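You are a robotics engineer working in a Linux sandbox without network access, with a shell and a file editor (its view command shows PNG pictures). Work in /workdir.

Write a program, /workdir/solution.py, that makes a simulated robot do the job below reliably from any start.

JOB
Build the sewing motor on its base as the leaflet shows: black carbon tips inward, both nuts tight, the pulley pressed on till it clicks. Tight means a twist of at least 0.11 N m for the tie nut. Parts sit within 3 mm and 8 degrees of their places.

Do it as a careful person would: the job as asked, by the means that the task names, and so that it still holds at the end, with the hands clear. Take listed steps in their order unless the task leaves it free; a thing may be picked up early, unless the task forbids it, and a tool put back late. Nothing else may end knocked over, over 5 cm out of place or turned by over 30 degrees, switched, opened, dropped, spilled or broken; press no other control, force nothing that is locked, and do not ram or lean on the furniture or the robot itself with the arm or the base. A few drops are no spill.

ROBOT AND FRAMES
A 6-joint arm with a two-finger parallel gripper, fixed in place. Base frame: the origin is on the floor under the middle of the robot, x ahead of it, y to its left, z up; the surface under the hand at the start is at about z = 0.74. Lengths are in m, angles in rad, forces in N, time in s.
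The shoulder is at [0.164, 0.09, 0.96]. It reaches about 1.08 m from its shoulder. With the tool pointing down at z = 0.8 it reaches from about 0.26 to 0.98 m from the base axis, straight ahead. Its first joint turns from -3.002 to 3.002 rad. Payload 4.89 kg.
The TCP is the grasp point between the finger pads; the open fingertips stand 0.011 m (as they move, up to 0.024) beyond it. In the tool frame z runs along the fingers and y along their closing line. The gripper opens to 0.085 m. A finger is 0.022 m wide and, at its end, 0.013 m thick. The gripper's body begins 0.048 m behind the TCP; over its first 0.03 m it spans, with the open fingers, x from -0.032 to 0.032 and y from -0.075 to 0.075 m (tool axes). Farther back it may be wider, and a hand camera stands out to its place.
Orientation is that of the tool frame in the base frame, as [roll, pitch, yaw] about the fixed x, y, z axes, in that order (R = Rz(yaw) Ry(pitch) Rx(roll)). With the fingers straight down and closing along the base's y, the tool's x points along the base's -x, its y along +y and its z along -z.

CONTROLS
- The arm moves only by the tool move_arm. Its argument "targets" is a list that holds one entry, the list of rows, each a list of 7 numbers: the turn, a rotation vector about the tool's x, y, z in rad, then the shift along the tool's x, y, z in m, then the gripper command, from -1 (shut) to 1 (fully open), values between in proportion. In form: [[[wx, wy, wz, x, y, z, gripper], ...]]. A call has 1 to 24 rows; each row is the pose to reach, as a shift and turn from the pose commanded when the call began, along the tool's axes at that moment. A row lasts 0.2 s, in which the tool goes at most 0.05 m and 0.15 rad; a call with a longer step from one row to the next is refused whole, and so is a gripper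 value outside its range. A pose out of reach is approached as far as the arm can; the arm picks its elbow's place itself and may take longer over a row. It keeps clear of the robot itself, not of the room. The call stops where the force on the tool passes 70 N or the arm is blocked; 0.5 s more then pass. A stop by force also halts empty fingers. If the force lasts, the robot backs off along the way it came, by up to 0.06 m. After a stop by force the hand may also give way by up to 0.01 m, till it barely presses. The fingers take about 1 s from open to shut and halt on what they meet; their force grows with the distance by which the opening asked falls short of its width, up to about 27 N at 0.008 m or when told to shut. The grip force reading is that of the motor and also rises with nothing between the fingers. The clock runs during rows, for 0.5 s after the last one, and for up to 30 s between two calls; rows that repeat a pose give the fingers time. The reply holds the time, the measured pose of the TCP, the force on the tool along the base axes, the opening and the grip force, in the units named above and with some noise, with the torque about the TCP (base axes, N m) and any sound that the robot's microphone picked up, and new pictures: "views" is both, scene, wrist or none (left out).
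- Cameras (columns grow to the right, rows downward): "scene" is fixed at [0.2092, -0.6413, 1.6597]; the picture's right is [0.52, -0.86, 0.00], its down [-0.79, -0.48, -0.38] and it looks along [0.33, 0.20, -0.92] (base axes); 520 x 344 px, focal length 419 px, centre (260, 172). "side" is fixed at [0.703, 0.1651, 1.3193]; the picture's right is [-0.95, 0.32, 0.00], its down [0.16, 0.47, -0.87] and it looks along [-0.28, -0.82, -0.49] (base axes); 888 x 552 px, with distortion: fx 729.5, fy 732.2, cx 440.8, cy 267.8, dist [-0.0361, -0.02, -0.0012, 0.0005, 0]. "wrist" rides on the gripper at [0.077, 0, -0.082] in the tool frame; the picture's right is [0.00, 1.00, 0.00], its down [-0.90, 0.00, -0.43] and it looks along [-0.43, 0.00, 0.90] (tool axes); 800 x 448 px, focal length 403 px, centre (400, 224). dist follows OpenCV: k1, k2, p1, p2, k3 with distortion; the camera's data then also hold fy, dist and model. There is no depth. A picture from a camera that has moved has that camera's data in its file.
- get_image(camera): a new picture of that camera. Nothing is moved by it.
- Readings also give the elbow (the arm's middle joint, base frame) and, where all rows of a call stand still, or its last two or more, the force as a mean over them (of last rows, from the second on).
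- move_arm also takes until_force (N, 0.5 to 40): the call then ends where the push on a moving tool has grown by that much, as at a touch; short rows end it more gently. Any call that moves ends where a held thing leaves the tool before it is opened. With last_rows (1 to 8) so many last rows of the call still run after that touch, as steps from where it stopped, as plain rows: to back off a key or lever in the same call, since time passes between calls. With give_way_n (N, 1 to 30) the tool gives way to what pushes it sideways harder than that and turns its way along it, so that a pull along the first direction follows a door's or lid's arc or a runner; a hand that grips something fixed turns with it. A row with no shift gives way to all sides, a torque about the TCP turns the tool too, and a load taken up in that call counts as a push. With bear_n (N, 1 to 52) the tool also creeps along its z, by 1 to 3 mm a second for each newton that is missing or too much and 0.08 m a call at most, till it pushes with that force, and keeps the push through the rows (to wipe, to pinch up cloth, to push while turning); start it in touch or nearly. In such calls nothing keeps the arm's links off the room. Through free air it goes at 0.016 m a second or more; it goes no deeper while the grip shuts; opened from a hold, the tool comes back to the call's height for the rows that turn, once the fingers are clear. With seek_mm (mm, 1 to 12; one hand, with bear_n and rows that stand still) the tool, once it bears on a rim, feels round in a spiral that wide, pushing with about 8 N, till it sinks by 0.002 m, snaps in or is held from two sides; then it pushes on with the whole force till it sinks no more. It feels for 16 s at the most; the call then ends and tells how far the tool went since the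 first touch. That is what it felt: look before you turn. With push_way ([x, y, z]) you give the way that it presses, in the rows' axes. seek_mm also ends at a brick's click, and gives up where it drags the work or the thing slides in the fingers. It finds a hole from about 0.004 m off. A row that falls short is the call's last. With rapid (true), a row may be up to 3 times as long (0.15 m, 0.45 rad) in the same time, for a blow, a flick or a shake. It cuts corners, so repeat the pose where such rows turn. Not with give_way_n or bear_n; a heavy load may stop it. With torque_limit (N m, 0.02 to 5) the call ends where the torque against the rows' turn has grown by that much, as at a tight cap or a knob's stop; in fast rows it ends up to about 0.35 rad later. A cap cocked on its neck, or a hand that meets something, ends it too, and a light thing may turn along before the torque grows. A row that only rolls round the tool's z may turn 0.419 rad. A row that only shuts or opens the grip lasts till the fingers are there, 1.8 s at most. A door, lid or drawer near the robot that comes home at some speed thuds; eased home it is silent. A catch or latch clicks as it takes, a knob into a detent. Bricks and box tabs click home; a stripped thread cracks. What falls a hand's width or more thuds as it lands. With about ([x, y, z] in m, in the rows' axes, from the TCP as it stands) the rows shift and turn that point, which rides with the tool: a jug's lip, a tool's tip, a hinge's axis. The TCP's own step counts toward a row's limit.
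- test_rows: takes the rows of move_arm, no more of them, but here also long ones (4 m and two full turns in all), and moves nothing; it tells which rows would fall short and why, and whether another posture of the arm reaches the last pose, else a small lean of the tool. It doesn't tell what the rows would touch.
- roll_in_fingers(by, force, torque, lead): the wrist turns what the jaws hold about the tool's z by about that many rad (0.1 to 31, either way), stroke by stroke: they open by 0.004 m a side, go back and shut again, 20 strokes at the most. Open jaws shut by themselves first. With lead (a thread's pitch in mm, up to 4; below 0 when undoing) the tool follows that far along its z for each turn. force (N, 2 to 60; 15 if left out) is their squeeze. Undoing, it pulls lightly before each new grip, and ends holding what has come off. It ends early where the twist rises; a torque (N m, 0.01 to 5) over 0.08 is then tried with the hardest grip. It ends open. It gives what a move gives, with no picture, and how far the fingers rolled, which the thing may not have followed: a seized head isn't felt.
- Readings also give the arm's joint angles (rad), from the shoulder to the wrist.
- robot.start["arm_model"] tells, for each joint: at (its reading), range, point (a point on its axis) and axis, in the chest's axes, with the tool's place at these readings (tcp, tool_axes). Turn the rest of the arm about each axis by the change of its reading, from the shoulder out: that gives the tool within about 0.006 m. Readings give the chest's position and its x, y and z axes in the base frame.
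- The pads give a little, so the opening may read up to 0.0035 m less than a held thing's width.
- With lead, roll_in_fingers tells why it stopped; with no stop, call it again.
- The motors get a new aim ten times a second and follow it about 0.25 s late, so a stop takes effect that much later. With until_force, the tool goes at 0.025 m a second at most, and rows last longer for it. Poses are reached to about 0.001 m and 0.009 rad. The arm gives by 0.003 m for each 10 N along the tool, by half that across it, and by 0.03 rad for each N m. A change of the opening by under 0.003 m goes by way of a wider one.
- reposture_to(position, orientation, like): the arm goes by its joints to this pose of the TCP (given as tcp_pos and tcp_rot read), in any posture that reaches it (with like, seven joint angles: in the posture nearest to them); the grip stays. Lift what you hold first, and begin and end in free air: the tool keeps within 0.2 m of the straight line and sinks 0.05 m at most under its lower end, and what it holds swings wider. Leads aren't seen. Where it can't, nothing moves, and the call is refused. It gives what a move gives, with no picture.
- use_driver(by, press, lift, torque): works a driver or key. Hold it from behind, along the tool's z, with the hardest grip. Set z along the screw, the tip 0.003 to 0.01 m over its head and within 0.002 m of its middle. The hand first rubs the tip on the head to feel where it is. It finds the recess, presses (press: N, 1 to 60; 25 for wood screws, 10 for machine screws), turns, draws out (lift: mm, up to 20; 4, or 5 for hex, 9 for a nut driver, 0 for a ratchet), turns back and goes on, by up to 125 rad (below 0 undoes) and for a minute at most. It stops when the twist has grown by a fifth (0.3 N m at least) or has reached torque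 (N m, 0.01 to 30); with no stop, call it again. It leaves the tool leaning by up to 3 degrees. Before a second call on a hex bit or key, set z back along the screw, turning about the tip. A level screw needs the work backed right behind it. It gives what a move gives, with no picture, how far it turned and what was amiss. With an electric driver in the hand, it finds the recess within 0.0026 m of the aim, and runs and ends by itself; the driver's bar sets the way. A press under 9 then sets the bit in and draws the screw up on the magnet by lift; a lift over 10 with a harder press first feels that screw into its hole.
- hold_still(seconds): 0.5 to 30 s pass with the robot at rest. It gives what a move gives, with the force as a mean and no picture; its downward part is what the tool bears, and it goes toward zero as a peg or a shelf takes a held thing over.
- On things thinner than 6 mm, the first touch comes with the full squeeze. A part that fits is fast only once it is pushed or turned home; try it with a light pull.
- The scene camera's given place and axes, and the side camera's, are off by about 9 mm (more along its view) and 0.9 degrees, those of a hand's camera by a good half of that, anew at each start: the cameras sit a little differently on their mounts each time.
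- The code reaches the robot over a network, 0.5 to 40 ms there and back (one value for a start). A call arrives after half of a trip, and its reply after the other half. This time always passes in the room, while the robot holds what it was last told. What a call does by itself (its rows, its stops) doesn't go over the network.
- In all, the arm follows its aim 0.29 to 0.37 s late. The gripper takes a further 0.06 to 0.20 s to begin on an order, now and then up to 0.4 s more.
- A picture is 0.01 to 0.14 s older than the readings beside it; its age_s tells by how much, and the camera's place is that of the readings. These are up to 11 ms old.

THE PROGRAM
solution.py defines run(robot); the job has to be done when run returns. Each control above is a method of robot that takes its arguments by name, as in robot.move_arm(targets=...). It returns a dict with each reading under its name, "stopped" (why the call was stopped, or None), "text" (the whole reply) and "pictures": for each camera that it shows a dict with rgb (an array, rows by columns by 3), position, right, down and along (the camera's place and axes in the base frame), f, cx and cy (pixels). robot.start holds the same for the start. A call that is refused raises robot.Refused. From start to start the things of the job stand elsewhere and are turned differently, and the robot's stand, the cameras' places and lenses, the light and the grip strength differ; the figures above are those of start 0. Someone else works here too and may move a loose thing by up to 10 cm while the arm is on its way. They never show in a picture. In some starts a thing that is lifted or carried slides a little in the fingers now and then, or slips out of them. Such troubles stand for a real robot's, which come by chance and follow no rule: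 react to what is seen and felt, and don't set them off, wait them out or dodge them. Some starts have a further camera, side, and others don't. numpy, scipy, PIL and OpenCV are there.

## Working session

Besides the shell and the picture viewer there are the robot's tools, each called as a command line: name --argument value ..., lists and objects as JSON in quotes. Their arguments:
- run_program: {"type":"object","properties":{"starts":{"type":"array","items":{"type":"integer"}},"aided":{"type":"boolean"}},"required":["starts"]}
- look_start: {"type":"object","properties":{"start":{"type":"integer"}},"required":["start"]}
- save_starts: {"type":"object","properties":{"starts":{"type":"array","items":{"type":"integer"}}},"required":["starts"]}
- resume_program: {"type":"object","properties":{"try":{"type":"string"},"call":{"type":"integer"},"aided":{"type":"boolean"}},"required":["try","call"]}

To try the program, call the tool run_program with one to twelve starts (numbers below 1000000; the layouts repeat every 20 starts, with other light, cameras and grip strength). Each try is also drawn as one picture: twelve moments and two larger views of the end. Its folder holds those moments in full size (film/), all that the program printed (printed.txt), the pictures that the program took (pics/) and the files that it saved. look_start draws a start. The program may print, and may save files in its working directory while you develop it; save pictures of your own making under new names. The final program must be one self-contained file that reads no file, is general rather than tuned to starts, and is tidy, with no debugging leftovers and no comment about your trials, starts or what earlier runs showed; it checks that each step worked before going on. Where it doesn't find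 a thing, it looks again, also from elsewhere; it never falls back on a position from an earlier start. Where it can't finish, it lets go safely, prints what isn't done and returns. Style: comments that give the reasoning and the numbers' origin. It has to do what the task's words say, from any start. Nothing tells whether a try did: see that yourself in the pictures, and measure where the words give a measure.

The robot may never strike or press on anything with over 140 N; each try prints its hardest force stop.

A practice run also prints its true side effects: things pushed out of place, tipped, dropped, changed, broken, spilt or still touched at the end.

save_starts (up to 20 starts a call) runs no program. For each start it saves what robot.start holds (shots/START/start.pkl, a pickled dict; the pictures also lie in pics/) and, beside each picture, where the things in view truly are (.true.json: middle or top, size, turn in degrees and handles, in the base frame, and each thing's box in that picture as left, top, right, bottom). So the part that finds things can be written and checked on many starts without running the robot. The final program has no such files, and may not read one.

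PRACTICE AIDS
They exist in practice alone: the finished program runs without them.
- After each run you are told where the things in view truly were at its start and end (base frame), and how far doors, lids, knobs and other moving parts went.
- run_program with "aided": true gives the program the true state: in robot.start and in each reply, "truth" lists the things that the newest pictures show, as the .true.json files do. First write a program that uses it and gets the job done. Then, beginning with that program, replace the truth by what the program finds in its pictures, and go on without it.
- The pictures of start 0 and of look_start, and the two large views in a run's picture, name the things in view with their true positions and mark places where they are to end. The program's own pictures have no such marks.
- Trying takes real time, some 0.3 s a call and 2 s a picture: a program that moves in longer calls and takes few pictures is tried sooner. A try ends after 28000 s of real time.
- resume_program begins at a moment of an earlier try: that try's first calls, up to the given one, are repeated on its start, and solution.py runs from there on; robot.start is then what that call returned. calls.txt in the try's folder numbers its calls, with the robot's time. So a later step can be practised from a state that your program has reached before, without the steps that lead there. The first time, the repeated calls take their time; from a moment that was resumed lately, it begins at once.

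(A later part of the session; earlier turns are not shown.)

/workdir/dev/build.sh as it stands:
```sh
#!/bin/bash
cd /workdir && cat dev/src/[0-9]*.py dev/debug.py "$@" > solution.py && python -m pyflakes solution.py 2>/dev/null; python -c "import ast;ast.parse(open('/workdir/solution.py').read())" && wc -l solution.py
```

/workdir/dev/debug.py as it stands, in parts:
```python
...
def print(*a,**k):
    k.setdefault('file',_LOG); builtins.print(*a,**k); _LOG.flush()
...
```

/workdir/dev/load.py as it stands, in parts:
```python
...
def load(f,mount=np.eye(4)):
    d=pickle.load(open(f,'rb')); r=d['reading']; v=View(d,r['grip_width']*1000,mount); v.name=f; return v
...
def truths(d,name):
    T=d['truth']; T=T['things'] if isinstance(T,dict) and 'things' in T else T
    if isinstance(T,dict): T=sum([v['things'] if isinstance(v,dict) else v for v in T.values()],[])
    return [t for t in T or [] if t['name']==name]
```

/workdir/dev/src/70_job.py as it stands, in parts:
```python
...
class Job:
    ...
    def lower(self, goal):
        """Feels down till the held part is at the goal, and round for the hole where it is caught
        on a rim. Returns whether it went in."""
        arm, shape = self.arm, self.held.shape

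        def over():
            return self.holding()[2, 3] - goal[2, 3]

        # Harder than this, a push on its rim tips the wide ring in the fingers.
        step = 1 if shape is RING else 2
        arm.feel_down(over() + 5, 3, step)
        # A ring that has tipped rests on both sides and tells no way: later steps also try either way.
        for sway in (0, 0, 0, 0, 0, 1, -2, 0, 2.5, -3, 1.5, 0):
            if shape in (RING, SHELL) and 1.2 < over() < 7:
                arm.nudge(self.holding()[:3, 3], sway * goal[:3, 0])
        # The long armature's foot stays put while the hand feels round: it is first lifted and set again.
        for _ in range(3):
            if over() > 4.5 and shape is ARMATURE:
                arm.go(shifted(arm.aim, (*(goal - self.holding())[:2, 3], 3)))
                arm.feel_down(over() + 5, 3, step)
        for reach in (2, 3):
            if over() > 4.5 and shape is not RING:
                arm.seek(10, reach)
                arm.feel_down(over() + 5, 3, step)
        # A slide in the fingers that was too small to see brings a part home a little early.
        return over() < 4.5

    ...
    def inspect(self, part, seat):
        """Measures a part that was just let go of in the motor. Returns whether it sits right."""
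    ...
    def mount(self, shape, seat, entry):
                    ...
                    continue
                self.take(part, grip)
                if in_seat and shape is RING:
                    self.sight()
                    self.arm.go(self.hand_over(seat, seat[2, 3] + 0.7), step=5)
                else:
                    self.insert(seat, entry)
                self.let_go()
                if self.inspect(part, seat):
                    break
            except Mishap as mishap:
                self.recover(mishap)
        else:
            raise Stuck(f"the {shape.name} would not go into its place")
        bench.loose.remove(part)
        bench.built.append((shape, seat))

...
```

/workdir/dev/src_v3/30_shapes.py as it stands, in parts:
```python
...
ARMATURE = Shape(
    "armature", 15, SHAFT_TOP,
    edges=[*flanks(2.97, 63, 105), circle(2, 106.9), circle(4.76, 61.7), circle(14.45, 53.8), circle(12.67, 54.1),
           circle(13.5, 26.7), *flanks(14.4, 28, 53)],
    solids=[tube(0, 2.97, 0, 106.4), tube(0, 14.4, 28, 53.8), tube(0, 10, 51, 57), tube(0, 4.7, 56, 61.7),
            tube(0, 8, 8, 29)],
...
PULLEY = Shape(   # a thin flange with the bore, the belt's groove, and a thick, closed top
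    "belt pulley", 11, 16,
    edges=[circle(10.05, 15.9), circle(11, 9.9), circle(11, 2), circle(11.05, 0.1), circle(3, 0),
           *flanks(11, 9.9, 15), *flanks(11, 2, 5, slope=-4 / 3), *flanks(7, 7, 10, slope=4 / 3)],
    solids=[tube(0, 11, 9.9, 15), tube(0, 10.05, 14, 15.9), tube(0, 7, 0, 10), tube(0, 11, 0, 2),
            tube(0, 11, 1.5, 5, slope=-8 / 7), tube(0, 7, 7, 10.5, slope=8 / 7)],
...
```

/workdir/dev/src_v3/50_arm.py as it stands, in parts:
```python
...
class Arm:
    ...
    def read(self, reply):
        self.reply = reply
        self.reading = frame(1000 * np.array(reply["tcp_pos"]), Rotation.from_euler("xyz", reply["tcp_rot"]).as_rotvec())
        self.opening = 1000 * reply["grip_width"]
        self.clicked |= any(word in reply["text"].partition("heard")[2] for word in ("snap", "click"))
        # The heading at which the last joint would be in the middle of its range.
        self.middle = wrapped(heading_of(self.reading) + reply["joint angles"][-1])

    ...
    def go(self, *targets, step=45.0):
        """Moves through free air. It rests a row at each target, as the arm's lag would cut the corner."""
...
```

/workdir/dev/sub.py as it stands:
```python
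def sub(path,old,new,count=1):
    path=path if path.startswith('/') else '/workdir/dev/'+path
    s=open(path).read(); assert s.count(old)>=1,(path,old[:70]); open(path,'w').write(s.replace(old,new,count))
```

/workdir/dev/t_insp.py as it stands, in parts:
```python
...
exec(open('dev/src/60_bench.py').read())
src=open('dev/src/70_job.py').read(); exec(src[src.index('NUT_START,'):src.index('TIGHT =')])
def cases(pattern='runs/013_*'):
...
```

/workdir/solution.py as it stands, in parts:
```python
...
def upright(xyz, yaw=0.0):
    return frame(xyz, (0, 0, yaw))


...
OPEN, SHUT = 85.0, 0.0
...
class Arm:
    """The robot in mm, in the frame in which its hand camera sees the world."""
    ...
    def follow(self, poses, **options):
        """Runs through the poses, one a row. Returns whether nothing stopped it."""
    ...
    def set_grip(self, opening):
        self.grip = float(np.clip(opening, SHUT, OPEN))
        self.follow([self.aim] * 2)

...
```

```bash
cd /workdir; for k in 103 109 110 113; do echo "--- $k"; sed -n '/ASKEW/,$p' runs/020_start$k/log.txt | grep -v "nudge\|spot" | cut -c1-130; done
```

```text
--- 103
ASKEW 10.988601931948166
186 take == field ring at [ 532.97 -590.64  745.4 ] w 44.0 F 41.2 view 24
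202 feel [-0.76 -0.96 52.1 ] lean 0.1 yaw -169.1  
219 inspect field ring True 0.72 [ 0.24 -0.94 48.52] lean 0.4 yaw 11.0 view 28
237 take == armature at [ 462.27 -647.38  745.4 ] w 5.9 F 41.0 view 30
258 feel [-0.84  1.99 34.89] lean 0.1 yaw 179.8  
263 feel [-0.43  0.58 20.89] lean 0.2 yaw 179.8  
272 inspect armature True 0.66 [ 0.11  0.29 20.38] lean 0.1 yaw -0.1 view 34
RING TURN [-0.   0.  48.6] lean 0.0 yaw 11.0
RING TURN [ 0.   0.  48.6] lean 0.0 yaw -1.0
312 take == motor fan at [ 479.84 -525.42  745.4 ] w 14.1 F 41.9 view 40
326 feel [-0.08 -0.01 82.39] lean 0.3 yaw -179.8  
334 inspect motor fan True 0.79 [ 0.04 -0.01 82.49] lean 0.4 yaw -0.1 view 43
Giving up: end of practice.
Not done: mount the motor shell, mount the end cover, mount the tie nut, mount the tie nut, mount the belt pulley, tighten both nu
END 344.8 5 cpu 114
--- 109
ASKEW 16.079105638722076
175 take == field ring at [ 545.78 -581.1   745.22] w 44.1 F 29.8 view 24
190 feel [-0.46  0.13 50.4 ] lean 0.1 yaw -163.9  
202 inspect field ring True 0.66 [-0.43  0.31 48.55] lean 0.8 yaw 16.0 view 28
220 take == armature at [ 482.2  -644.5   745.22] w 6.1 F 30.1 view 30
242 feel [ 0.07  1.74 24.79] lean 0.1 yaw 0.0  
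250 inspect armature True 0.64 [ 0.03 -0.19 20.54] lean 0.2 yaw -0.1 view 34
RING TURN [-0.  -0.  48.6] lean 0.0 yaw 17.0
RING TURN [ 0.   0.  48.6] lean 0.0 yaw -0.0
289 take == motor fan at [ 486.19 -521.26  745.22] w 13.9 F 30.4 view 40
303 feel [ 0.09  0.07 82.6 ] lean 0.2 yaw -0.0  
312 inspect motor fan True 0.73 [-0.04 -0.16 82.6 ] lean 0.9 yaw -0.2 view 43
Giving up: end of practice.
Not done: mount the motor shell, mount the end cover, mount the tie nut, mount the tie nut, mount the belt pulley, tighten both nu
END 321.8 5 cpu 114
--- 110
ASKEW -15.612821801416766
170 take == field ring at [ 545.55 -581.61  745.6 ] w 43.9 F 34.9 view 24
185 feel [ 0.51 -0.01 51.91] lean 0.1 yaw 164.3  
198 inspect field ring True 0.62 [-0.08  0.41 48.53] lean 1.5 yaw -14.7 view 28
214 take == armature at [ 481.79 -645.09  745.6 ] w 6.0 F 35.3 view 30
236 feel [ 0.2  -1.62 25.8 ] lean 0.1 yaw 179.8  
239 feel [ 0.16  0.06 20.7 ] lean 0.0 yaw 179.8  
248 inspect armature True 0.61 [-0.08 -0.34 20.57] lean 0.1 yaw -0.0 view 34
RING TURN [ 0.   0.  48.6] lean 0.0 yaw -16.0
RING TURN [ 0.   0.  48.6] lean 0.0 yaw -2.0
285 take == motor fan at [ 486.05 -521.88  745.6 ] w 14.2 F 35.8 view 40
299 feel [-0.27 -0.79 82.5 ] lean 0.3 yaw 0.2  
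307 inspect motor fan True 0.67 [-0.49 -0.25 82.49] lean 0.7 yaw -0.1 view 43
Giving up: end of practice.
Not done: mount the motor shell, mount the end cover, mount the tie nut, mount the tie nut, mount the belt pulley, tighten both nu
END 317.4 5 cpu 114
--- 113
ASKEW -22.501179985229836
189 take == field ring at [ 545.76 -581.59  745.56] w 44.1 F 40.8 view 24
204 feel [-0.37 -0.62 52.91] lean 0.3 yaw 157.4  
218 inspect field ring True 0.71 [-0.2  -0.2  48.55] lean 0.6 yaw -23.5 view 28
235 take == armature at [ 482.21 -644.95  745.56] w 5.8 F 40.8 view 30
256 feel [ 0.38 -0.81 34.4 ] lean 0.1 yaw 180.0  
260 feel [-0.23 -0.54 24.4 ] lean 0.1 yaw 180.0  
268 inspect armature True 0.67 [-0.52  0.26 20.66] lean 0.3 yaw -0.0 view 34
RING TURN [-0.  -0.  48.6] lean 0.0 yaw -22.0
RING TURN [ 0.   0.  48.6] lean 0.0 yaw -2.0
308 take == motor fan at [ 486.42 -522.02  745.56] w 14.2 F 42.0 view 40
322 feel [-1.1  -0.41 82.41] lean 0.4 yaw -179.8  
330 inspect motor fan True 0.75 [-0.41  0.06 82.49] lean 0.6 yaw -0.1 view 43
Giving up: end of practice.
Not done: mount the motor shell, mount the end cover, mount the tie nut, mount the tie nut, mount the belt pulley, tighten both nu
END 340.1 5 cpu 114
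```

```bash
cd /workdir; for d in runs/019_start*; do echo "--- ${d#*start}"; awk '/take == belt/{f=1} f' $d/log.txt | grep -v "spot\|END\|built\|measure\|Starting" | cut -c1-125; done | head -75; grep -h "screw.*True" runs/019_start1{00,01,11}/log.txt | cut -c1-290
```

```text
--- 100
874 take == belt pulley at [ 358.33 -648.87  745.55] w 22.2 F 25.9 view 69
886 feel [ -0.56   0.94 124.4 ] lean 0.3 yaw -179.9  
888 seek [ -0.61   0.15 114.8 ] lean 0.4 yaw -179.9 stopped in row 4: it sank and bears agai
890 feel [ -0.61   0.15 114.8 ] lean 0.4 yaw -179.9  
898 inspect belt pulley True 0.61 [ -0.33  -0.3  115.92] lean 0.5 yaw -0.5 view 72
--- 101
907 take == belt pulley at [ 363.97 -658.63  745.39] w 21.8 F 42.0 view 68
916 feel [  0.37  -1.3  126.2 ] lean 0.1 yaw -0.4  
919 seek [ -0.13   0.09 115.2 ] lean 0.1 yaw -0.1 stopped in row 4: it sank and bears agai
920 feel [ -0.04   0.05 115.2 ] lean 0.1 yaw -0.1  
928 inspect belt pulley True 0.71 [ -0.06   0.47 115.82] lean 0.2 yaw -0.2 view 71
--- 102
855 take == belt pulley at [ 355.79 -652.89  745.65] w 21.8 F 37.7 view 68
866 feel [ -0.85  -0.33 125.1 ] lean 0.1 yaw -179.8  
868 seek [ -0.35  -0.2  115.6 ] lean 0.2 yaw -179.8 stopped in row 4: it sank and bears agai
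870 feel [ -0.35  -0.34 115.6 ] lean 0.2 yaw -179.8  
877 inspect belt pulley True 0.68 [  0.07  -0.23 115.58] lean 0.4 yaw 3.0 view 71
--- 103
--- 104
1006 take == belt pulley at [ 347.68 -645.83  745.43] w 22.1 F 41.6 view 92
1015 feel [ -0.13   0.43 115.4 ] lean 0.2 yaw 179.9 SNAP ;heard: snap;stopped in row 11: the force on the tool changed by as 
1023 inspect belt pulley True 0.74 [  0.19  -0.02 115.89] lean 0.3 yaw 1.3 view 95
--- 105
867 take == belt pulley at [ 349.46 -647.71  745.53] w 22.3 F 31.1 view 69
876 feel [ -0.08   0.45 115.1 ] lean 0.1 yaw -0.1 SNAP ;heard: snap;stopped in row 12: the force on the tool changed by as mu
884 inspect belt pulley True 0.65 [ -0.19  -0.07 115.96] lean 0.4 yaw -0.3 view 72
--- 106
988 take == belt pulley at [ 358.03 -656.03  745.56] w 22.1 F 22.5 view 92
996 feel [ -0.08  -0.16 125.  ] lean 0.3 yaw -0.1  
999 seek [  0.26   0.44 115.3 ] lean 0.2 yaw -0.1 stopped in row 4: it sank and bears agai
1000 feel [  0.26   0.44 115.3 ] lean 0.2 yaw -0.1  
1008 inspect belt pulley True 0.76 [ -0.38  -0.03 115.8 ] lean 0.4 yaw -0.5 view 95
--- 107
1300 take == belt pulley at [ 355.7 -652.9  745.1] w 21.7 F 30.7 view 116
1309 feel [ -0.03   0.21 115.7 ] lean 0.1 yaw -179.8 SNAP ;heard: snap;stopped in row 11: the force on the tool changed by as
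1317 inspect belt pulley True 0.69 [ -0.02  -0.12 115.59] lean 1.7 yaw 0.2 view 119
--- 108
908 take == belt pulley at [ 355.68 -652.47  745.49] w 22.0 F 30.4 view 76
918 feel [  0.46   0.06 115.4 ] lean 0.2 yaw 0.1 SNAP ;heard: snap;stopped in row 12: the force on the tool changed by as muc
926 inspect belt pulley True 0.84 [ -0.07  -0.48 115.33] lean 0.2 yaw -0.0 view 79
--- 111
830 take == belt pulley at [ 355.25 -653.05  745.55] w 21.3 F 27.9 view 68
839 feel [ -0.42  -0.72 115.6 ] lean 0.2 yaw 179.8 SNAP ;heard: snap;stopped in row 12: the force on the tool changed by as m
847 inspect belt pulley True 0.85 [ -0.11   0.39 115.49] lean 0.1 yaw -0.1 view 71
--- 112
1004 take == belt pulley at [ 355.15 -653.31  745.57] w 22.1 F 21.5 view 80
1009 !! carry_to Mishap: the belt pulley has left the fingers | view 80 hand [ 579.53 -401.46  914.69] w 0.0
1035 find belt pulley [ 463.31 -493.37  745.57] lean 0 view 86
1047 take == belt pulley at [ 463.57 -493.15  745.57] w 21.3 F 21.9 view 88
1057 feel [ -0.    -0.65 115.59] lean 0.1 yaw 0.0 SNAP ;heard: snap;stopped in row 11: the force on the tool changed by as mu
1065 inspect belt pulley True 0.72 [  0.35  -0.13 115.55] lean 0.4 yaw -0.2 view 91
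--- 114
916 take == belt pulley at [ 355.63 -652.51  745.33] w 22.0 F 43.8 view 76
926 feel [  0.08   0.36 115.4 ] lean 0.3 yaw -0.1 SNAP ;heard: snap;stopped in row 12: the force on the tool changed by as mu
934 inspect belt pulley True 0.71 [  0.23  -0.13 115.92] lean 0.4 yaw -0.1 view 79
785 screw (6.929, True) hand [ 37.98  -0.12 135.81] lean 179.4 yaw -11.9 ;fingers rolled: 6.929;strokes: 4;stopped: the twist at the wrist rose to the torque asked for
840 screw (4.73, True) hand [-38.15   0.38 135.91] lean 179.7 yaw 64.9 ;fingers rolled: 4.73;strokes: 5;stopped: the twist at the wrist rose to the torque asked for
860 screw (0.122, True) hand [ 37.35   0.1  136.81] lean 179.8 yaw -10.9 ;fingers rolled: 0.122;strokes: 2;stopped: the twist at the wrist rose to the torque asked for
820 screw (5.969, True) hand [ 38.42   0.17 137.06] lean 179.7 yaw 27.0 ;fingers rolled: 5.969;strokes: 4;stopped: the twist at the wrist rose to the torque asked for
872 screw (4.608, True) hand [-37.72  -0.22 136.66] lean 179.5 yaw 69.6 ;fingers rolled: 4.608;strokes: 5;stopped: the twist at the wrist rose to the torque asked for
892 screw (0.0, True) hand [ 37.96   0.14 136.76] lean 179.7 yaw 0.3 ;fingers rolled: 0.0;strokes: 2;stopped: the twist at the wrist rose to the torque asked for
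752 screw (6.842, True) hand [ 37.88   0.02 137.31] lean 179.5 yaw 131.9 ;fingers rolled: 6.842;strokes: 5;stopped: the twist at the wrist rose to the torque asked for
790 screw (4.433, True) hand [-37.98  -0.12 136.51] lean 179.4 yaw 66.1 ;fingers rolled: 4.433;strokes: 4;stopped: it turns too hard, or the strokes slip, at about 0.17 N m
818 screw (0.279, True) hand [ 37.79  -0.01 137.31] lean 179.7 yaw 160.8 ;fingers rolled: 0.279;strokes: 2;stopped: the twist at the wrist rose to the torque asked for
```

```bash
cd /workdir/dev; cat > src/05_header.py <<'E'
"""Builds the sewing motor: brushes, field ring, armature, fan, shell, cover, nuts and pulley.

The hand camera is first calibrated over the tray's felt, and each thing is found by fitting a
model of its edges to the pictures. In the leaflet's order, each part is then taken, brought over
its seat by eye, lowered by feel, and measured again once it is let go. A part that has been moved
or has fallen is searched for and, if need be, stood up again.

Lengths are in mm and angles in rad, unless stated otherwise.
"""

E
python - <<'E'
exec(open('/workdir/dev/sub.py').read())
sub('src/70_job.py','''            if over() > 4.5 and shape is ARMATURE:''','''            if over() > 2.5 and shape is ARMATURE:''')
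sub('src/70_job.py','''                if self.inspect(part, seat):
                    break''','''                # A pulley that has clicked home is not to be pulled at again.
                if (shape is PULLEY and self.arm.clicked) or self.inspect(part, seat):
                    break''')
E
cd ..; dev/build.sh
```

```text
1696 solution.py
```

run_program --starts '[123,129,130,133,135,136,137,138,139,140,141,142]' --aided false

```text
start 123: the program ran to its end; ended at 1651 s after 325 calls; force stops 0; side effects: none; picture: runs/021_start123/film.png
truly, at the start (base frame, m): motor base middle [0.605, -0.425, 0.798], turned -127.0 degrees; carbon brush middle [0.446, -0.459, 0.758], turned -141.0 degrees; carbon brush middle [0.409, -0.489, 0.758], turned -141.0 degrees; field ring middle [0.532, -0.591, 0.761], turned 39.0 degrees; armature middle [0.462, -0.647, 0.799], turned 39.0 degrees; motor fan middle [0.48, -0.526, 0.752], turned 39.0 degrees; motor shell middle [0.396, -0.701, 0.78], turned -141.0 degrees; end cover middle [0.408, -0.588, 0.756], turned 39.0 degrees; tie nut middle [0.348, -0.537, 0.754], turned 39.0 degrees; tie nut middle [0.302, -0.575, 0.754], turned 39.0 degrees; belt pulley middle [0.335, -0.641, 0.754], turned 39.0 degrees; motor parts tray middle [0.421, -0.588, 0.754], turned -141.0 degrees
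truly, at the end (base frame, m): motor base middle [0.605, -0.425, 0.798], turned -127.0 degrees; carbon brush middle [0.593, -0.416, 0.773], turned 53.0 degrees; carbon brush middle [0.616, -0.434, 0.773], turned -126.0 degrees; field ring middle [0.605, -0.425, 0.804], turned 53.0 degrees; armature middle [0.605, -0.425, 0.814], turned -6.0 degrees; motor fan middle [0.605, -0.425, 0.829], turned -1.0 degrees; motor shell middle [0.605, -0.425, 0.804], turned 154.0 degrees; end cover middle [0.606, -0.425, 0.844], turned 53.0 degrees; tie nut middle [0.582, -0.455, 0.852], turned -61.0 degrees; tie nut middle [0.628, -0.395, 0.852], turned -85.0 degrees; belt pulley middle [0.336, -0.641, 0.754], turned 39.0 degrees; leaflet middle [0.741, -0.673, 0.873], turned -144.0 degrees; motor parts tray middle [0.421, -0.588, 0.754], turned -141.0 degrees
built 9

start 129: the program ran to its end; ended at 959 s after 304 calls; force stops 0; side effects: none; picture: runs/021_start129/film.png
truly, at the start (base frame, m): motor base middle [0.617, -0.416, 0.798], turned -151.0 degrees; carbon brush middle [0.445, -0.46, 0.758], turned -135.0 degrees; carbon brush middle [0.412, -0.494, 0.758], turned -135.0 degrees; field ring middle [0.546, -0.581, 0.761], turned 45.0 degrees; armature middle [0.482, -0.645, 0.799], turned 45.0 degrees; motor fan middle [0.486, -0.522, 0.752], turned 45.0 degrees; motor shell middle [0.422, -0.705, 0.78], turned -135.0 degrees; end cover middle [0.422, -0.592, 0.756], turned 45.0 degrees; tie nut middle [0.357, -0.548, 0.754], turned 45.0 degrees; tie nut middle [0.315, -0.59, 0.754], turned 45.0 degrees; belt pulley middle [0.356, -0.653, 0.754], turned 45.0 degrees; motor parts tray middle [0.435, -0.59, 0.754], turned -135.0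 degrees
truly, at the end (base frame, m): motor base middle [0.617, -0.416, 0.798], turned -151.0 degrees; carbon brush middle [0.609, -0.403, 0.773], turned 28.0 degrees; carbon brush middle [0.624, -0.43, 0.773], turned -152.0 degrees; field ring middle [0.617, -0.417, 0.804], turned 30.0 degrees; armature middle [0.616, -0.416, 0.814], turned 118.0 degrees; motor fan middle [0.616, -0.416, 0.829], turned 118.0 degrees; motor shell middle [0.616, -0.416, 0.804], turned 123.0 degrees; end cover middle [0.616, -0.416, 0.844], turned 29.0 degrees; tie nut middle [0.65, -0.398, 0.852], turned -116.0 degrees; tie nut middle [0.583, -0.435, 0.852], turned -34.0 degrees; belt pulley middle [0.616, -0.416, 0.864], turned 50.0 degrees; leaflet middle [0.694, -0.711, 0.873], turned -134.0 degrees; motor parts tray middle [0.435, -0.59, 0.754], turned -135.0 degrees; yellow t-shirt middle [0.994, -0.359, 0.777]
built 10

start 130: the program ran to its end; ended at 2120 s after 471 calls; force stops 0; side effects: none; picture: runs/021_start130/film.png
truly, at the start (base frame, m): motor base middle [0.621, -0.44, 0.798], turned -148.0 degrees; carbon brush middle [0.445, -0.46, 0.758], turned -135.0 degrees; carbon brush middle [0.411, -0.494, 0.758], turned -135.0 degrees; field ring middle [0.546, -0.581, 0.761], turned 45.0 degrees; armature middle [0.482, -0.645, 0.799], turned 45.0 degrees; motor fan middle [0.486, -0.522, 0.752], turned 45.0 degrees; motor shell middle [0.422, -0.705, 0.78], turned -135.0 degrees; end cover middle [0.422, -0.592, 0.756], turned 45.0 degrees; tie nut middle [0.357, -0.548, 0.754], turned 45.0 degrees; tie nut middle [0.315, -0.591, 0.754], turned 45.0 degrees; belt pulley middle [0.356, -0.653, 0.754], turned 45.0 degrees
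truly, at the end (base frame, m): motor base middle [0.621, -0.439, 0.798], turned -148.0 degrees; carbon brush middle [0.613, -0.427, 0.773], turned 32.0 degrees; carbon brush middle [0.629, -0.453, 0.773], turned -149.0 degrees; field ring middle [0.621, -0.439, 0.804], turned 31.0 degrees; armature middle [0.621, -0.439, 0.814], turned -110.0 degrees; motor fan middle [0.621, -0.44, 0.829], turned 122.0 degrees; motor shell middle [0.621, -0.439, 0.804], turned 113.0 degrees; end cover middle [0.621, -0.44, 0.844], turned 32.0 degrees; tie nut middle [0.588, -0.459, 0.852], turned -108.0 degrees; tie nut middle [0.653, -0.42, 0.852], turned -125.0 degrees; belt pulley middle [0.356, -0.653, 0.754], turned 45.0 degrees; motor parts tray middle [0.435, -0.591, 0.754], turned -135.0 degrees; leaflet middle [0.778, -0.66, 0.873], turned -135.0 degrees
built 9

start 133: the program ran to its end; ended at 1000 s after 315 calls; force stops 0; side effects: none; picture: runs/021_start133/film.png
truly, at the start (base frame, m): motor base middle [0.624, -0.428, 0.798], turned -129.0 degrees; carbon brush middle [0.445, -0.46, 0.758], turned -135.0 degrees; carbon brush middle [0.412, -0.494, 0.758], turned -135.0 degrees; field ring middle [0.546, -0.581, 0.761], turned 45.0 degrees; armature middle [0.482, -0.645, 0.799], turned 45.0 degrees; motor fan middle [0.486, -0.522, 0.752], turned 45.0 degrees; motor shell middle [0.422, -0.705, 0.78], turned -135.0 degrees; end cover middle [0.422, -0.592, 0.756], turned 45.0 degrees; tie nut middle [0.357, -0.548, 0.754], turned 45.0 degrees; tie nut middle [0.315, -0.59, 0.754], turned 45.0 degrees; belt pulley middle [0.356, -0.653, 0.754], turned 45.0 degrees
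truly, at the end (base frame, m): motor base middle [0.624, -0.428, 0.798], turned -129.0 degrees; carbon brush middle [0.612, -0.418, 0.773], turned 51.0 degrees; carbon brush middle [0.636, -0.437, 0.773], turned -129.0 degrees; field ring middle [0.625, -0.428, 0.804], turned 51.0 degrees; armature middle [0.624, -0.428, 0.815], turned -43.0 degrees; motor fan middle [0.624, -0.428, 0.829], turned -22.0 degrees; motor shell middle [0.624, -0.427, 0.804], turned 149.0 degrees; end cover middle [0.624, -0.428, 0.844], turned 51.0 degrees; tie nut middle [0.6, -0.457, 0.852], turned -124.0 degrees; tie nut middle [0.648, -0.398, 0.852], turned -91.0 degrees; belt pulley middle [0.624, -0.428, 0.864], turned -124.0 degrees; leaflet middle [0.705, -0.699, 0.873], turned -129.0 degrees; motor parts tray middle [0.435, -0.59, 0.754], turned -135.0 degrees; yellow t-shirt middle [0.994, -0.359, 0.777]
built 10

start 135: the program ran to its end; ended at 864 s after 263 calls; force stops 0; side effects: none; picture: runs/021_start135/film.png
truly, at the start (base frame, m): motor base middle [0.602, -0.421, 0.798], turned -149.0 degrees; carbon brush middle [0.445, -0.46, 0.758], turned -135.0 degrees; carbon brush middle [0.412, -0.494, 0.758], turned -135.0 degrees; field ring middle [0.546, -0.581, 0.761], turned 45.0 degrees; armature middle [0.482, -0.645, 0.799], turned 45.0 degrees; motor fan middle [0.486, -0.522, 0.752], turned 45.0 degrees; motor shell middle [0.422, -0.705, 0.78], turned -135.0 degrees; end cover middle [0.422, -0.592, 0.756], turned 45.0 degrees; tie nut middle [0.357, -0.548, 0.754], turned 45.0 degrees; tie nut middle [0.315, -0.59, 0.754], turned 45.0 degrees; belt pulley middle [0.356, -0.653, 0.754], turned 45.0 degrees; motor parts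 tray middle [0.435, -0.59, 0.754], turned -135.0 degrees; leaflet middle [0.674, -0.697, 0.873], turned -135.0 degrees
truly, at the end (base frame, m): motor base middle [0.602, -0.42, 0.798], turned -148.0 degrees; carbon brush middle [0.594, -0.406, 0.773], turned 31.0 degrees; carbon brush middle [0.61, -0.433, 0.773], turned -149.0 degrees; field ring middle [0.602, -0.42, 0.804], turned 32.0 degrees; armature middle [0.603, -0.42, 0.814], turned -59.0 degrees; motor fan middle [0.603, -0.42, 0.829], turned 122.0 degrees; motor shell middle [0.603, -0.42, 0.804], turned 124.0 degrees; end cover middle [0.603, -0.42, 0.844], turned 32.0 degrees; tie nut middle [0.635, -0.4, 0.852], turned -114.0 degrees; tie nut middle [0.57, -0.44, 0.852], turned -68.0 degrees; belt pulley middle [0.603, -0.42, 0.864], turned 35.0 degrees; leaflet middle [0.674, -0.697, 0.873], turned -135.0 degrees; motor parts tray middle [0.435, -0.59, 0.754], turned -135.0 degrees; yellow t-shirt middle [0.994, -0.359, 0.777]
built 10

start 136: the program ran to its end; ended at 882 s after 270 calls; force stops 0; side effects: none; picture: runs/021_start136/film.png
truly, at the start (base frame, m): motor base middle [0.607, -0.411, 0.798], turned -122.0 degrees; carbon brush middle [0.445, -0.46, 0.758], turned -135.0 degrees; carbon brush middle [0.412, -0.494, 0.758], turned -135.0 degrees; field ring middle [0.546, -0.581, 0.761], turned 45.0 degrees; armature middle [0.482, -0.645, 0.799], turned 45.0 degrees; motor fan middle [0.486, -0.522, 0.752], turned 45.0 degrees; motor shell middle [0.422, -0.705, 0.78], turned -135.0 degrees; end cover middle [0.422, -0.592, 0.756], turned 45.0 degrees; tie nut middle [0.357, -0.548, 0.754], turned 45.0 degrees; tie nut middle [0.315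, -0.59, 0.754], turned 45.0 degrees; belt pulley middle [0.356, -0.653, 0.754], turned 45.0 degrees; motor parts tray middle [0.435, -0.59, 0.754], turned -135.0 degrees
truly, at the end (base frame, m): motor base middle [0.607, -0.411, 0.798], turned -122.0 degrees; carbon brush middle [0.594, -0.402, 0.773], turned 58.0 degrees; carbon brush middle [0.62, -0.418, 0.773], turned -122.0 degrees; field ring middle [0.607, -0.41, 0.804], turned 58.0 degrees; armature middle [0.607, -0.41, 0.814], turned -32.0 degrees; motor fan middle [0.608, -0.41, 0.829], turned -31.0 degrees; motor shell middle [0.607, -0.411, 0.804], turned 151.0 degrees; end cover middle [0.607, -0.41, 0.844], turned 58.0 degrees; tie nut middle [0.587, -0.443, 0.852], turned -19.0 degrees; tie nut middle [0.627, -0.378, 0.852], turned -98.0 degrees; belt pulley middle [0.607, -0.41, 0.864], turned -121.0 degrees; leaflet middle [0.715, -0.669, 0.873], turned -133.0 degrees; motor parts tray middle [0.435, -0.59, 0.754], turned -135.0 degrees; yellow t-shirt middle [0.994, -0.359, 0.777]
built 10

start 137: the program ran to its end; ended at 1039 s after 322 calls; force stops 0; side effects: none; picture: runs/021_start137/film.png
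truly, at the start (base frame, m): motor base middle [0.628, -0.412, 0.798], turned -105.0 degrees; carbon brush middle [0.445, -0.462, 0.758], turned -135.0 degrees; carbon brush middle [0.411, -0.495, 0.758], turned -135.0 degrees; field ring middle [0.546, -0.583, 0.761], turned 45.0 degrees; armature middle [0.482, -0.647, 0.799], turned 45.0 degrees; motor fan middle [0.486, -0.524, 0.752], turned 45.0 degrees; motor shell middle [0.422, -0.707, 0.78], turned -135.0 degrees; end cover middle [0.422, -0.594, 0.756], turned 45.0 degrees; tie nut middle [0.357, -0.55, 0.754], turned 45.0 degrees; tie nut middle [0.314, -0.592, 0.754], turned 45.0 degrees; belt pulley middle [0.355, -0.654, 0.754], turned 45.0 degrees; motor parts tray middle [0.435, -0.592, 0.754], turned -135.0 degrees
truly, at the end (base frame, m): motor base middle [0.628, -0.412, 0.798], turned -105.0 degrees; carbon brush middle [0.642, -0.416, 0.773], turned -105.0 degrees; carbon brush middle [0.613, -0.408, 0.773], turned 75.0 degrees; field ring middle [0.628, -0.412, 0.804], turned 75.0 degrees; armature middle [0.629, -0.412, 0.814], turned -23.0 degrees; motor fan middle [0.629, -0.412, 0.829], turned 89.0 degrees; motor shell middle [0.628, -0.412, 0.804], turned 164.0 degrees; end cover middle [0.629, -0.412, 0.844], turned 75.0 degrees; tie nut middle [0.618, -0.449, 0.852], turned -17.0 degrees; tie nut middle [0.638, -0.376, 0.852], turned -76.0 degrees; belt pulley middle [0.629, -0.412, 0.864], turned -104.0 degrees; leaflet middle [0.721, -0.72, 0.873], turned -148.0 degrees; motor parts tray middle [0.435, -0.592, 0.754], turned -135.0 degrees; yellow t-shirt middle [0.994, -0.359, 0.777]
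built 10

start 138: the program ran to its end; ended at 887 s after 264 calls; force stops 0; side effects: none; picture: runs/021_start138/film.png
truly, at the start (base frame, m): motor base middle [0.61, -0.434, 0.798], turned -147.0 degrees; carbon brush middle [0.458, -0.474, 0.758], turned -138.0 degrees; carbon brush middle [0.422, -0.506, 0.758], turned -138.0 degrees; field ring middle [0.551, -0.601, 0.761], turned 42.0 degrees; armature middle [0.484, -0.661, 0.799], turned 42.0 degrees; motor fan middle [0.496, -0.538, 0.752], turned 42.0 degrees; motor shell middle [0.42, -0.717, 0.78], turned -138.0 degrees; end cover middle [0.427, -0.604, 0.756], turned 42.0 degrees; tie nut middle [0.365, -0.557, 0.754], turned 42.0 degrees; tie nut middle [0.32, -0.597, 0.754], turned 42.0 degrees; belt pulley middle [0.357, -0.661, 0.754], turned 42.0 degrees; motor parts tray middle [0.44, -0.604, 0.754], turned -138.0 degrees
truly, at the end (base frame, m): motor base middle [0.61, -0.434, 0.798], turned -147.0 degrees; carbon brush middle [0.602, -0.421, 0.773], turned 33.0 degrees; carbon brush middle [0.618, -0.447, 0.773], turned -146.0 degrees; field ring middle [0.61, -0.434, 0.804], turned 33.0 degrees; armature middle [0.61, -0.434, 0.814], turned -58.0 degrees; motor fan middle [0.61, -0.434, 0.829], turned -58.0 degrees; motor shell middle [0.61, -0.434, 0.804], turned 119.0 degrees; end cover middle [0.61, -0.434, 0.844], turned 33.0 degrees; tie nut middle [0.642, -0.413, 0.852], turned -115.0 degrees; tie nut middle [0.578, -0.455, 0.852], turned -66.0 degrees; belt pulley middle [0.61, -0.434, 0.864], turned 5.0 degrees; leaflet middle [0.757, -0.659, 0.873], turned -133.0 degrees; motor parts tray middle [0.44, -0.604, 0.754], turned -138.0 degrees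; yellow t-shirt middle [0.994, -0.359, 0.777]
built 10

start 139: the program ran to its end; ended at 1353 s after 326 calls; force stops 0; side effects: none; picture: runs/021_start139/film.png
truly, at the start (base frame, m): motor base middle [0.611, -0.396, 0.798], turned -132.0 degrees; carbon brush middle [0.445, -0.46, 0.758], turned -135.0 degrees; carbon brush middle [0.411, -0.494, 0.758], turned -135.0 degrees; field ring middle [0.546, -0.581, 0.761], turned 45.0 degrees; armature middle [0.482, -0.645, 0.799], turned 45.0 degrees; motor fan middle [0.486, -0.522, 0.752], turned 45.0 degrees; motor shell middle [0.422, -0.705, 0.78], turned -135.0 degrees; end cover middle [0.422, -0.592, 0.756], turned 45.0 degrees; tie nut middle [0.357, -0.548, 0.754], turned 45.0 degrees; tie nut middle [0.315, -0.591, 0.754], turned 45.0 degrees; belt pulley middle [0.356, -0.653, 0.754], turned 45.0 degrees
truly, at the end (base frame, m): motor base middle [0.611, -0.396, 0.798], turned -132.0 degrees; carbon brush middle [0.6, -0.386, 0.773], turned 47.0 degrees; carbon brush middle [0.622, -0.407, 0.773], turned -133.0 degrees; field ring middle [0.611, -0.396, 0.804], turned 48.0 degrees; armature middle [0.611, -0.396, 0.814], turned -43.0 degrees; motor fan middle [0.611, -0.396, 0.829], turned -41.0 degrees; motor shell middle [0.611, -0.395, 0.804], turned 141.0 degrees; end cover middle [0.611, -0.396, 0.844], turned 48.0 degrees; tie nut middle [0.585, -0.424, 0.852], turned -70.0 degrees; tie nut middle [0.636, -0.368, 0.852], turned -106.0 degrees; belt pulley middle [0.356, -0.653, 0.754], turned 45.0 degrees; motor parts tray middle [0.435, -0.591, 0.754], turned -135.0 degrees; leaflet middle [0.788, -0.647, 0.873], turned -128.0 degrees
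built 9

start 140: the program ran to its end; ended at 919 s after 271 calls; force stops 0; side effects: none; picture: runs/021_start140/film.png
truly, at the start (base frame, m): motor base middle [0.647, -0.435, 0.798], turned -122.0 degrees; carbon brush middle [0.446, -0.455, 0.758], turned -135.0 degrees; carbon brush middle [0.413, -0.489, 0.758], turned -135.0 degrees; field ring middle [0.548, -0.576, 0.761], turned 45.0 degrees; armature middle [0.485, -0.64, 0.799], turned 45.0 degrees; motor fan middle [0.488, -0.517, 0.752], turned 45.0 degrees; motor shell middle [0.425, -0.701, 0.78], turned -135.0 degrees; end cover middle [0.424, -0.588, 0.756], turned 45.0 degrees; tie nut middle [0.359, -0.544, 0.754], turned 45.0 degrees; tie nut middle [0.317, -0.587, 0.754], turned 45.0 degrees; belt pulley middle [0.358, -0.649, 0.754], turned 45.0 degrees; motor parts tray middle [0.437, -0.586, 0.754], turned -135.0 degrees
truly, at the end (base frame, m): motor base middle [0.646, -0.435, 0.798], turned -122.0 degrees; carbon brush middle [0.634, -0.427, 0.773], turned 58.0 degrees; carbon brush middle [0.659, -0.442, 0.773], turned -122.0 degrees; field ring middle [0.646, -0.435, 0.804], turned 59.0 degrees; armature middle [0.646, -0.435, 0.814], turned -33.0 degrees; motor fan middle [0.646, -0.435, 0.829], turned -33.0 degrees; motor shell middle [0.646, -0.435, 0.804], turned 143.0 degrees; end cover middle [0.646, -0.435, 0.844], turned 58.0 degrees; tie nut middle [0.666, -0.403, 0.852], turned -89.0 degrees; tie nut middle [0.626, -0.467, 0.852], turned -41.0 degrees; belt pulley middle [0.646, -0.435, 0.864], turned 33.0 degrees; leaflet middle [0.796, -0.646, 0.873], turned -123.0 degrees; motor parts tray middle [0.437, -0.586, 0.754], turned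 -135.0 degrees; yellow t-shirt middle [0.994, -0.359, 0.777]
built 10

start 141: the program ran to its end; ended at 1461 s after 322 calls; force stops 0; side effects: none; picture: runs/021_start141/film.png
truly, at the start (base frame, m): motor base middle [0.624, -0.426, 0.798], turned -155.0 degrees; carbon brush middle [0.45, -0.463, 0.758], turned -134.0 degrees; carbon brush middle [0.417, -0.498, 0.758], turned -134.0 degrees; field ring middle [0.553, -0.583, 0.761], turned 46.0 degrees; armature middle [0.491, -0.648, 0.799], turned 46.0 degrees; motor fan middle [0.492, -0.525, 0.752], turned 46.0 degrees; motor shell middle [0.432, -0.709, 0.78], turned -134.0 degrees; end cover middle [0.429, -0.596, 0.756], turned 46.0 degrees; tie nut middle [0.364, -0.553, 0.754], turned 46.0 degrees; tie nut middle [0.322, -0.597, 0.754], turned 46.0 degrees; belt pulley middle [0.364, -0.658, 0.754], turned 46.0 degrees
truly, at the end (base frame, m): motor base middle [0.624, -0.425, 0.798], turned -155.0 degrees; carbon brush middle [0.618, -0.412, 0.773], turned 25.0 degrees; carbon brush middle [0.63, -0.439, 0.773], turned -155.0 degrees; field ring middle [0.624, -0.425, 0.804], turned 25.0 degrees; armature middle [0.624, -0.426, 0.814], turned 115.0 degrees; motor fan middle [0.624, -0.425, 0.829], turned 130.0 degrees; motor shell middle [0.624, -0.426, 0.804], turned -62.0 degrees; end cover middle [0.625, -0.426, 0.844], turned 25.0 degrees; tie nut middle [0.659, -0.409, 0.852], turned 52.0 degrees; tie nut middle [0.59, -0.442, 0.852], turned -76.0 degrees; belt pulley middle [0.364, -0.658, 0.754], turned 46.0 degrees; motor parts tray middle [0.442, -0.594, 0.754], turned -134.0 degrees; leaflet middle [0.702, -0.729, 0.873], turned -136.0 degrees
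built 9

start 142: the program ran to its end; ended at 1160 s after 390 calls; force stops 0; side effects: none; picture: runs/021_start142/film.png
truly, at the start (base frame, m): motor base middle [0.586, -0.401, 0.798], turned -133.0 degrees; carbon brush middle [0.445, -0.46, 0.758], turned -135.0 degrees; carbon brush middle [0.412, -0.494, 0.758], turned -135.0 degrees; field ring middle [0.546, -0.581, 0.761], turned 45.0 degrees; armature middle [0.482, -0.645, 0.799], turned 45.0 degrees; motor fan middle [0.486, -0.522, 0.752], turned 45.0 degrees; motor shell middle [0.422, -0.705, 0.78], turned -135.0 degrees; end cover middle [0.422, -0.592, 0.756], turned 45.0 degrees; tie nut middle [0.357, -0.548, 0.754], turned 45.0 degrees; tie nut middle [0.315, -0.59, 0.754], turned 45.0 degrees; belt pulley middle [0.356, -0.653, 0.754], turned 45.0 degrees; motor parts tray middle [0.435, -0.59, 0.754], turned -135.0 degrees; leaflet middle [0.719, -0.681, 0.873], turned -132.0 degrees
truly, at the end (base frame, m): motor base middle [0.587, -0.401, 0.798], turned -133.0 degrees; carbon brush middle [0.576, -0.392, 0.773], turned 47.0 degrees; carbon brush middle [0.597, -0.411, 0.773], turned -133.0 degrees; field ring middle [0.587, -0.401, 0.804], turned 47.0 degrees; armature middle [0.587, -0.401, 0.814], turned -43.0 degrees; motor fan middle [0.587, -0.401, 0.829], turned -43.0 degrees; motor shell middle [0.587, -0.401, 0.804], turned 160.0 degrees; end cover middle [0.587, -0.401, 0.844], turned 47.0 degrees; tie nut middle [0.612, -0.373, 0.852], turned -109.0 degrees; tie nut middle [0.561, -0.429, 0.852], turned -40.0 degrees; belt pulley middle [0.587, -0.401, 0.864], turned -140.0 degrees; motor parts tray middle [0.435, -0.59, 0.754], turned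 -135.0 degrees; leaflet middle [0.719, -0.681, 0.873], turned -132.0 degrees
built 10
```

```bash
cd /workdir; for k in 123 130 139 141; do echo "--- $k"; grep -h "take == tie" runs/021_start$k/log.txt | tail -1 | sed 's/.*\] //'; awk '/screw/{f++} f>4' runs/021_start$k/log.txt | sed 's/hand \[.*strokes: //; s/stopped: //' | cut -c1-150; done
```

```text
--- 123
w 18.0 F 20.9 view 66
879 screw (13.84, True) 7;the twist at the wrist rose to the torque asked for
968 screw (9.896, True) 9;the twist at the wrist rose to the torque asked for
1028 screw (6.196, True) 6;it turns too hard, or the strokes slip, at about 0.15 N m
1064 screw (5.201, True) 4;the twist at the wrist rose to the torque asked for
1140 screw (16.005, False) 6
1211 screw (12.147, False) 6
1277 screw (13.788, False) 5
1348 screw (10.001, False) 7
1419 screw (10.664, False) 7
1494 screw (13.963, False) 6
1568 screw (9.966, True) 7;the twist at the wrist rose to the torque asked for
1644 screw (12.706, False) 7
Giving up: the nuts do not get tight.
Not done: mount the belt pulley, tighten both nuts, press the pulley home.
END 1650.7 9 cpu 181
--- 130
w 17.1 F 20.3 view 119
1419 screw (16.005, False) 6
1462 screw (4.66, True) 4;it turns too hard, or the strokes slip, at about 0.15 N m
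1536 screw (11.292, False) 6
1628 screw (7.191, False) 10
1696 screw (5.428, True) 7;the twist at the wrist rose to the torque asked for
1762 screw (8.692, True) 8;the twist at the wrist rose to the torque asked for
1839 screw (8.5, False) 9
1857 screw (0.157, True) 2;the twist at the wrist rose to the torque asked for
1926 screw (6.056, False) 7
1995 screw (9.076, False) 8
2049 screw (4.73, True) 6;the twist at the wrist rose to the torque asked for
2114 screw (5.725, True) 7;the twist at the wrist rose to the torque asked for
Giving up: the nuts do not get tight.
Not done: mount the belt pulley, tighten both nuts, press the pulley home.
END 2120.3 9 cpu 526
--- 139
w 18.0 F 25.8 view 67
806 screw (6.877, True) 5;the twist at the wrist rose to the torque asked for
850 screw (4.852, False) 4;it turns too hard, or the strokes slip, at about 0.14 N m
924 screw (6.266, False) 8
942 screw (0.157, True) 2;the twist at the wrist rose to the torque asked for
963 screw (0.82, True) 2;the twist at the wrist rose to the torque asked for
998 screw (3.124, True) 4;the twist at the wrist rose to the torque asked for
1038 screw (1.571, True) 4;the twist at the wrist rose to the torque asked for
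1114 screw (7.4, False) 8
1136 screw (0.82, True) 2;the twist at the wrist rose to the torque asked for
1218 screw (6.405, False) 9
1266 screw (5.271, True) 5;the twist at the wrist rose to the torque asked for
1348 screw (12.706, False) 9
Giving up: the nuts do not get tight.
Not done: mount the belt pulley, tighten both nuts, press the pulley home.
END 1353.3 9 cpu 158
--- 141
w 17.9 F 21.1 view 66
843 screw (12.881, False) 7
886 screw (4.154, False) 4;it turns too hard, or the strokes slip, at about 0.12 N m
950 screw (4.241, True) 7;the twist at the wrist rose to the torque asked for
1000 screw (5.184, True) 5;the twist at the wrist rose to the torque asked for
1052 screw (4.555, True) 6;the twist at the wrist rose to the torque asked for
1087 screw (4.712, True) 4;the twist at the wrist rose to the torque asked for
1150 screw (4.241, True) 7;the twist at the wrist rose to the torque asked for
1193 screw (4.398, True) 5;the twist at the wrist rose to the torque asked for
1262 screw (6.231, False) 7
1336 screw (9.582, True) 9;the twist at the wrist rose to the torque asked for
1382 screw (5.166, True) 5;the twist at the wrist rose to the torque asked for
1455 screw (11.467, False) 8
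Giving up: the nuts do not get tight.
Not done: mount the belt pulley, tighten both nuts, press the pulley home.
END 1460.8 9 cpu 159
```

```bash
cd /workdir; for d in runs/019_start* runs/021_start*; do f=$(grep -h "take == tie" $d/log.txt | tail -1 | sed 's/.* F //; s/ view.*//'); echo "${d#*start} F $f: $(grep ' screw ' $d/log.txt | sed 's/.*screw (//; s/, True)/T/; s/, False)/F/; s/hand.*strokes: /s/; s/;stopped: the twist.*/ rose/; s/;stopped: it turns too hard, or the strokes slip, at about/ slip/; s/ N m//' | head -9 | tr '\n' '|')"; done | sort -k3 -n; python - <<'E'
exec(open('dev/load.py').read())
import glob
f=sorted(glob.glob('runs/016_start0/view*.pk'))[-1]; d=pickle.load(open(f,'rb')); print(truths(d,'tie nut')[:2])
E
grep -n "roll_in" runs/021_start141/calls.txt | head -8 | cut -c1-200; ls runs/021_start141 | grep -v view
```

```text
103 F : 
130 F 20.3: 16.005F s6|16.005F s6|16.005F s6|16.005F s6|16.005F s6|4.66T s4 slip 0.15|11.292F s6|7.191F s10|5.428T s7 rose|
123 F 20.9: 16.005F s6|16.005F s6|16.005F s6|16.005F s6|13.84T s7 rose|9.896T s9 rose|6.196T s6 slip 0.15|5.201T s4 rose|16.005F s6|
141 F 21.1: 16.005F s6|16.005F s6|16.005F s6|16.005F s6|12.881F s7|4.154F s4 slip 0.12|4.241T s7 rose|5.184T s5 rose|4.555T s6 rose|
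112 F 21.7: 16.005F s6|16.005F s6|16.005F s6|16.005F s6|10.507T s6 rose|4.59T s5 rose|10.158T s9 rose|0.017T s2 rose|
106 F 22.4: 16.005F s6|16.005F s6|16.005F s6|16.005F s6|6.37T s4 rose|5.603T s4 rose|0.14T s2 rose|
139 F 25.8: 16.005F s6|16.005F s6|16.005F s6|16.005F s6|6.877T s5 rose|4.852F s4 slip 0.14|6.266F s8|0.157T s2 rose|0.82T s2 rose|
100 F 26.0: 16.005F s6|16.005F s6|16.005F s6|16.005F s6|6.929T s4 rose|4.73T s5 rose|0.122T s2 rose|
137 F 27.6: 16.005F s6|16.005F s7|16.005F s7|16.005F s7|6.405T s5 rose|4.485T s6 rose|0.279T s2 rose|
111 F 28.1: 16.005F s6|16.005F s6|16.005F s6|16.005F s6|6.842T s5 rose|4.433T s4 slip 0.17|0.279T s2 rose|
107 F 30.5: 16.005F s6|16.005F s6|16.005F s6|16.005F s6|6.388T s4 rose|5.393T s4 rose|0.017T s2 rose|
108 F 30.6: 16.005F s6|16.005F s6|16.005F s6|16.005F s6|6.912T s5 rose|4.887T s4 rose|0.279T s2 rose|
105 F 31.2: 16.005F s6|16.005F s6|16.005F s6|16.005F s6|7.348T s5 rose|5.044T s4 rose|0.0T s2 rose|
142 F 34.9: 16.005F s6|16.005F s6|16.005F s6|16.005F s6|6.37T s4 rose|5.428T s4 rose|0.349T s2 rose|
102 F 37.6: 16.005F s6|16.005F s6|16.005F s6|16.005F s6|6.37T s4 rose|4.573T s5 rose|0.017T s2 rose|
129 F 37.7: 16.005F s6|16.005F s6|16.005F s6|16.005F s6|6.091T s4 rose|5.515T s4 rose|0.0T s2 rose|
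138 F 39.8: 16.005F s6|16.005F s6|16.005F s6|16.005F s6|6.231T s4 rose|4.712T s5 rose|0.0T s2 rose|
135 F 40.2: 16.005F s6|16.005F s6|16.005F s6|16.005F s6|6.231T s4 rose|5.114T s4 rose|0.0T s2 rose|
104 F 41.5: 16.005F s6|16.005F s6|16.005F s6|16.005F s6|6.667T s4 rose|5.323T s4 rose|0.157T s2 rose|
101 F 41.6: 16.005F s6|16.005F s6|16.005F s6|16.005F s6|5.969T s4 rose|4.608T s5 rose|0.0T s2 rose|
133 F 41.7: 16.005F s6|16.005F s6|16.005F s6|16.005F s6|6.615T s4 rose|5.166T s4 rose|0.017T s2 rose|
140 F 44.0: 16.005F s6|16.005F s6|16.005F s6|16.005F s6|6.528T s4 rose|4.73T s5 rose|0.0T s2 rose|
114 F 44.3: 16.005F s6|16.005F s6|16.005F s6|16.005F s6|6.248T s4 rose|5.096T s4 rose|0.0T s2 rose|
136 F 44.8: 16.005F s6|16.005F s6|16.005F s6|16.005F s6|6.51T s4 rose|4.992T s4 rose|0.0T s2 rose|
[{'name': 'tie nut', 'centre': [0.359, -0.544, 0.754], 'size': [0.018, 0.018, 0.017], 'yaw': 45.0, 'tilt': 0, 'foot_top_z': [0.746, 0.763]}, {'name': 'tie nut', 'centre': [0.317, -0.587, 0.754], 'size': [0.018, 0.018, 0.017], 'yaw': 45.0, 'tilt': 0, 'foot_top_z': [0.746, 0.763]}]
228:228 564.2 s roll_in_fingers
234:234 631.1 s roll_in_fingers
240:240 697.8 s roll_in_fingers
246:246 764.1 s roll_in_fingers
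252:252 843.2 s roll_in_fingers
258:258 886.1 s roll_in_fingers
264:264 949.6 s roll_in_fingers
270:270 999.6 s roll_in_fingers
calls.txt
film
film.png
log.txt
notes.pk
pics
printed.txt
solution.py
```

```bash
cd /workdir; sed -n 244,248p runs/021_start141/calls.txt; grep -n roll_in runs/021_start130/calls.txt | head -7;  grep -n roll_in runs/021_start140/calls.txt | head -5; cat > dev/x9.py <<'E'

def run(robot):
    arm=Arm(robot); out=[]
    def mz(n=1): 
        v=[]
        for _ in range(n): arm.read(robot.hold_still(seconds=0.5)); v.append(arm.reply['moment'][2])
        return v
    print('j6',arm.reply['joint angles'][-1],'free',mz(8))
    home=arm.aim
    for stroke in range(7):
        arm.set_grip(27); arm.go(home@upright((0,0,0),-0.8)); z=mz(2)
        arm.set_grip(SHUT); row=[('shut',arm.reply['moment'][2],arm.reply['finger_force'])]
        for k in range(4):
            arm.follow([arm.aim@upright((0,0,0),a) for a in (0.1,0.2,0.3,0.4)]); row.append((arm.reply['moment'][2],*mz(2)))
        print(stroke,z,*row,'F',arm.reply['wrist_force'],'w',round(arm.opening,1))
    print(arm.reply['text'][-600:])
    arm.set_grip(27)
E
dev/build.sh dev/x9.py; sed -i 's/^_wrap(Arm,.go.*//; s/^_wrap(Arm,.feel.*//' solution.py
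```

```text
244 702.3 s move_arm
245 703.7 s move_arm
246 764.1 s roll_in_fingers
247 765.4 s move_arm
248 767.0 s move_arm
377:377 1145.8 s roll_in_fingers
383:383 1212.9 s roll_in_fingers
389:389 1279.7 s roll_in_fingers
395:395 1347.1 s roll_in_fingers
401:401 1419.0 s roll_in_fingers
407:407 1461.5 s roll_in_fingers
413:413 1536.1 s roll_in_fingers
217:217 565.5 s roll_in_fingers
223:223 634.2 s roll_in_fingers
229:229 703.7 s roll_in_fingers
235:235 772.9 s roll_in_fingers
241:241 815.9 s roll_in_fingers
1713 solution.py
```

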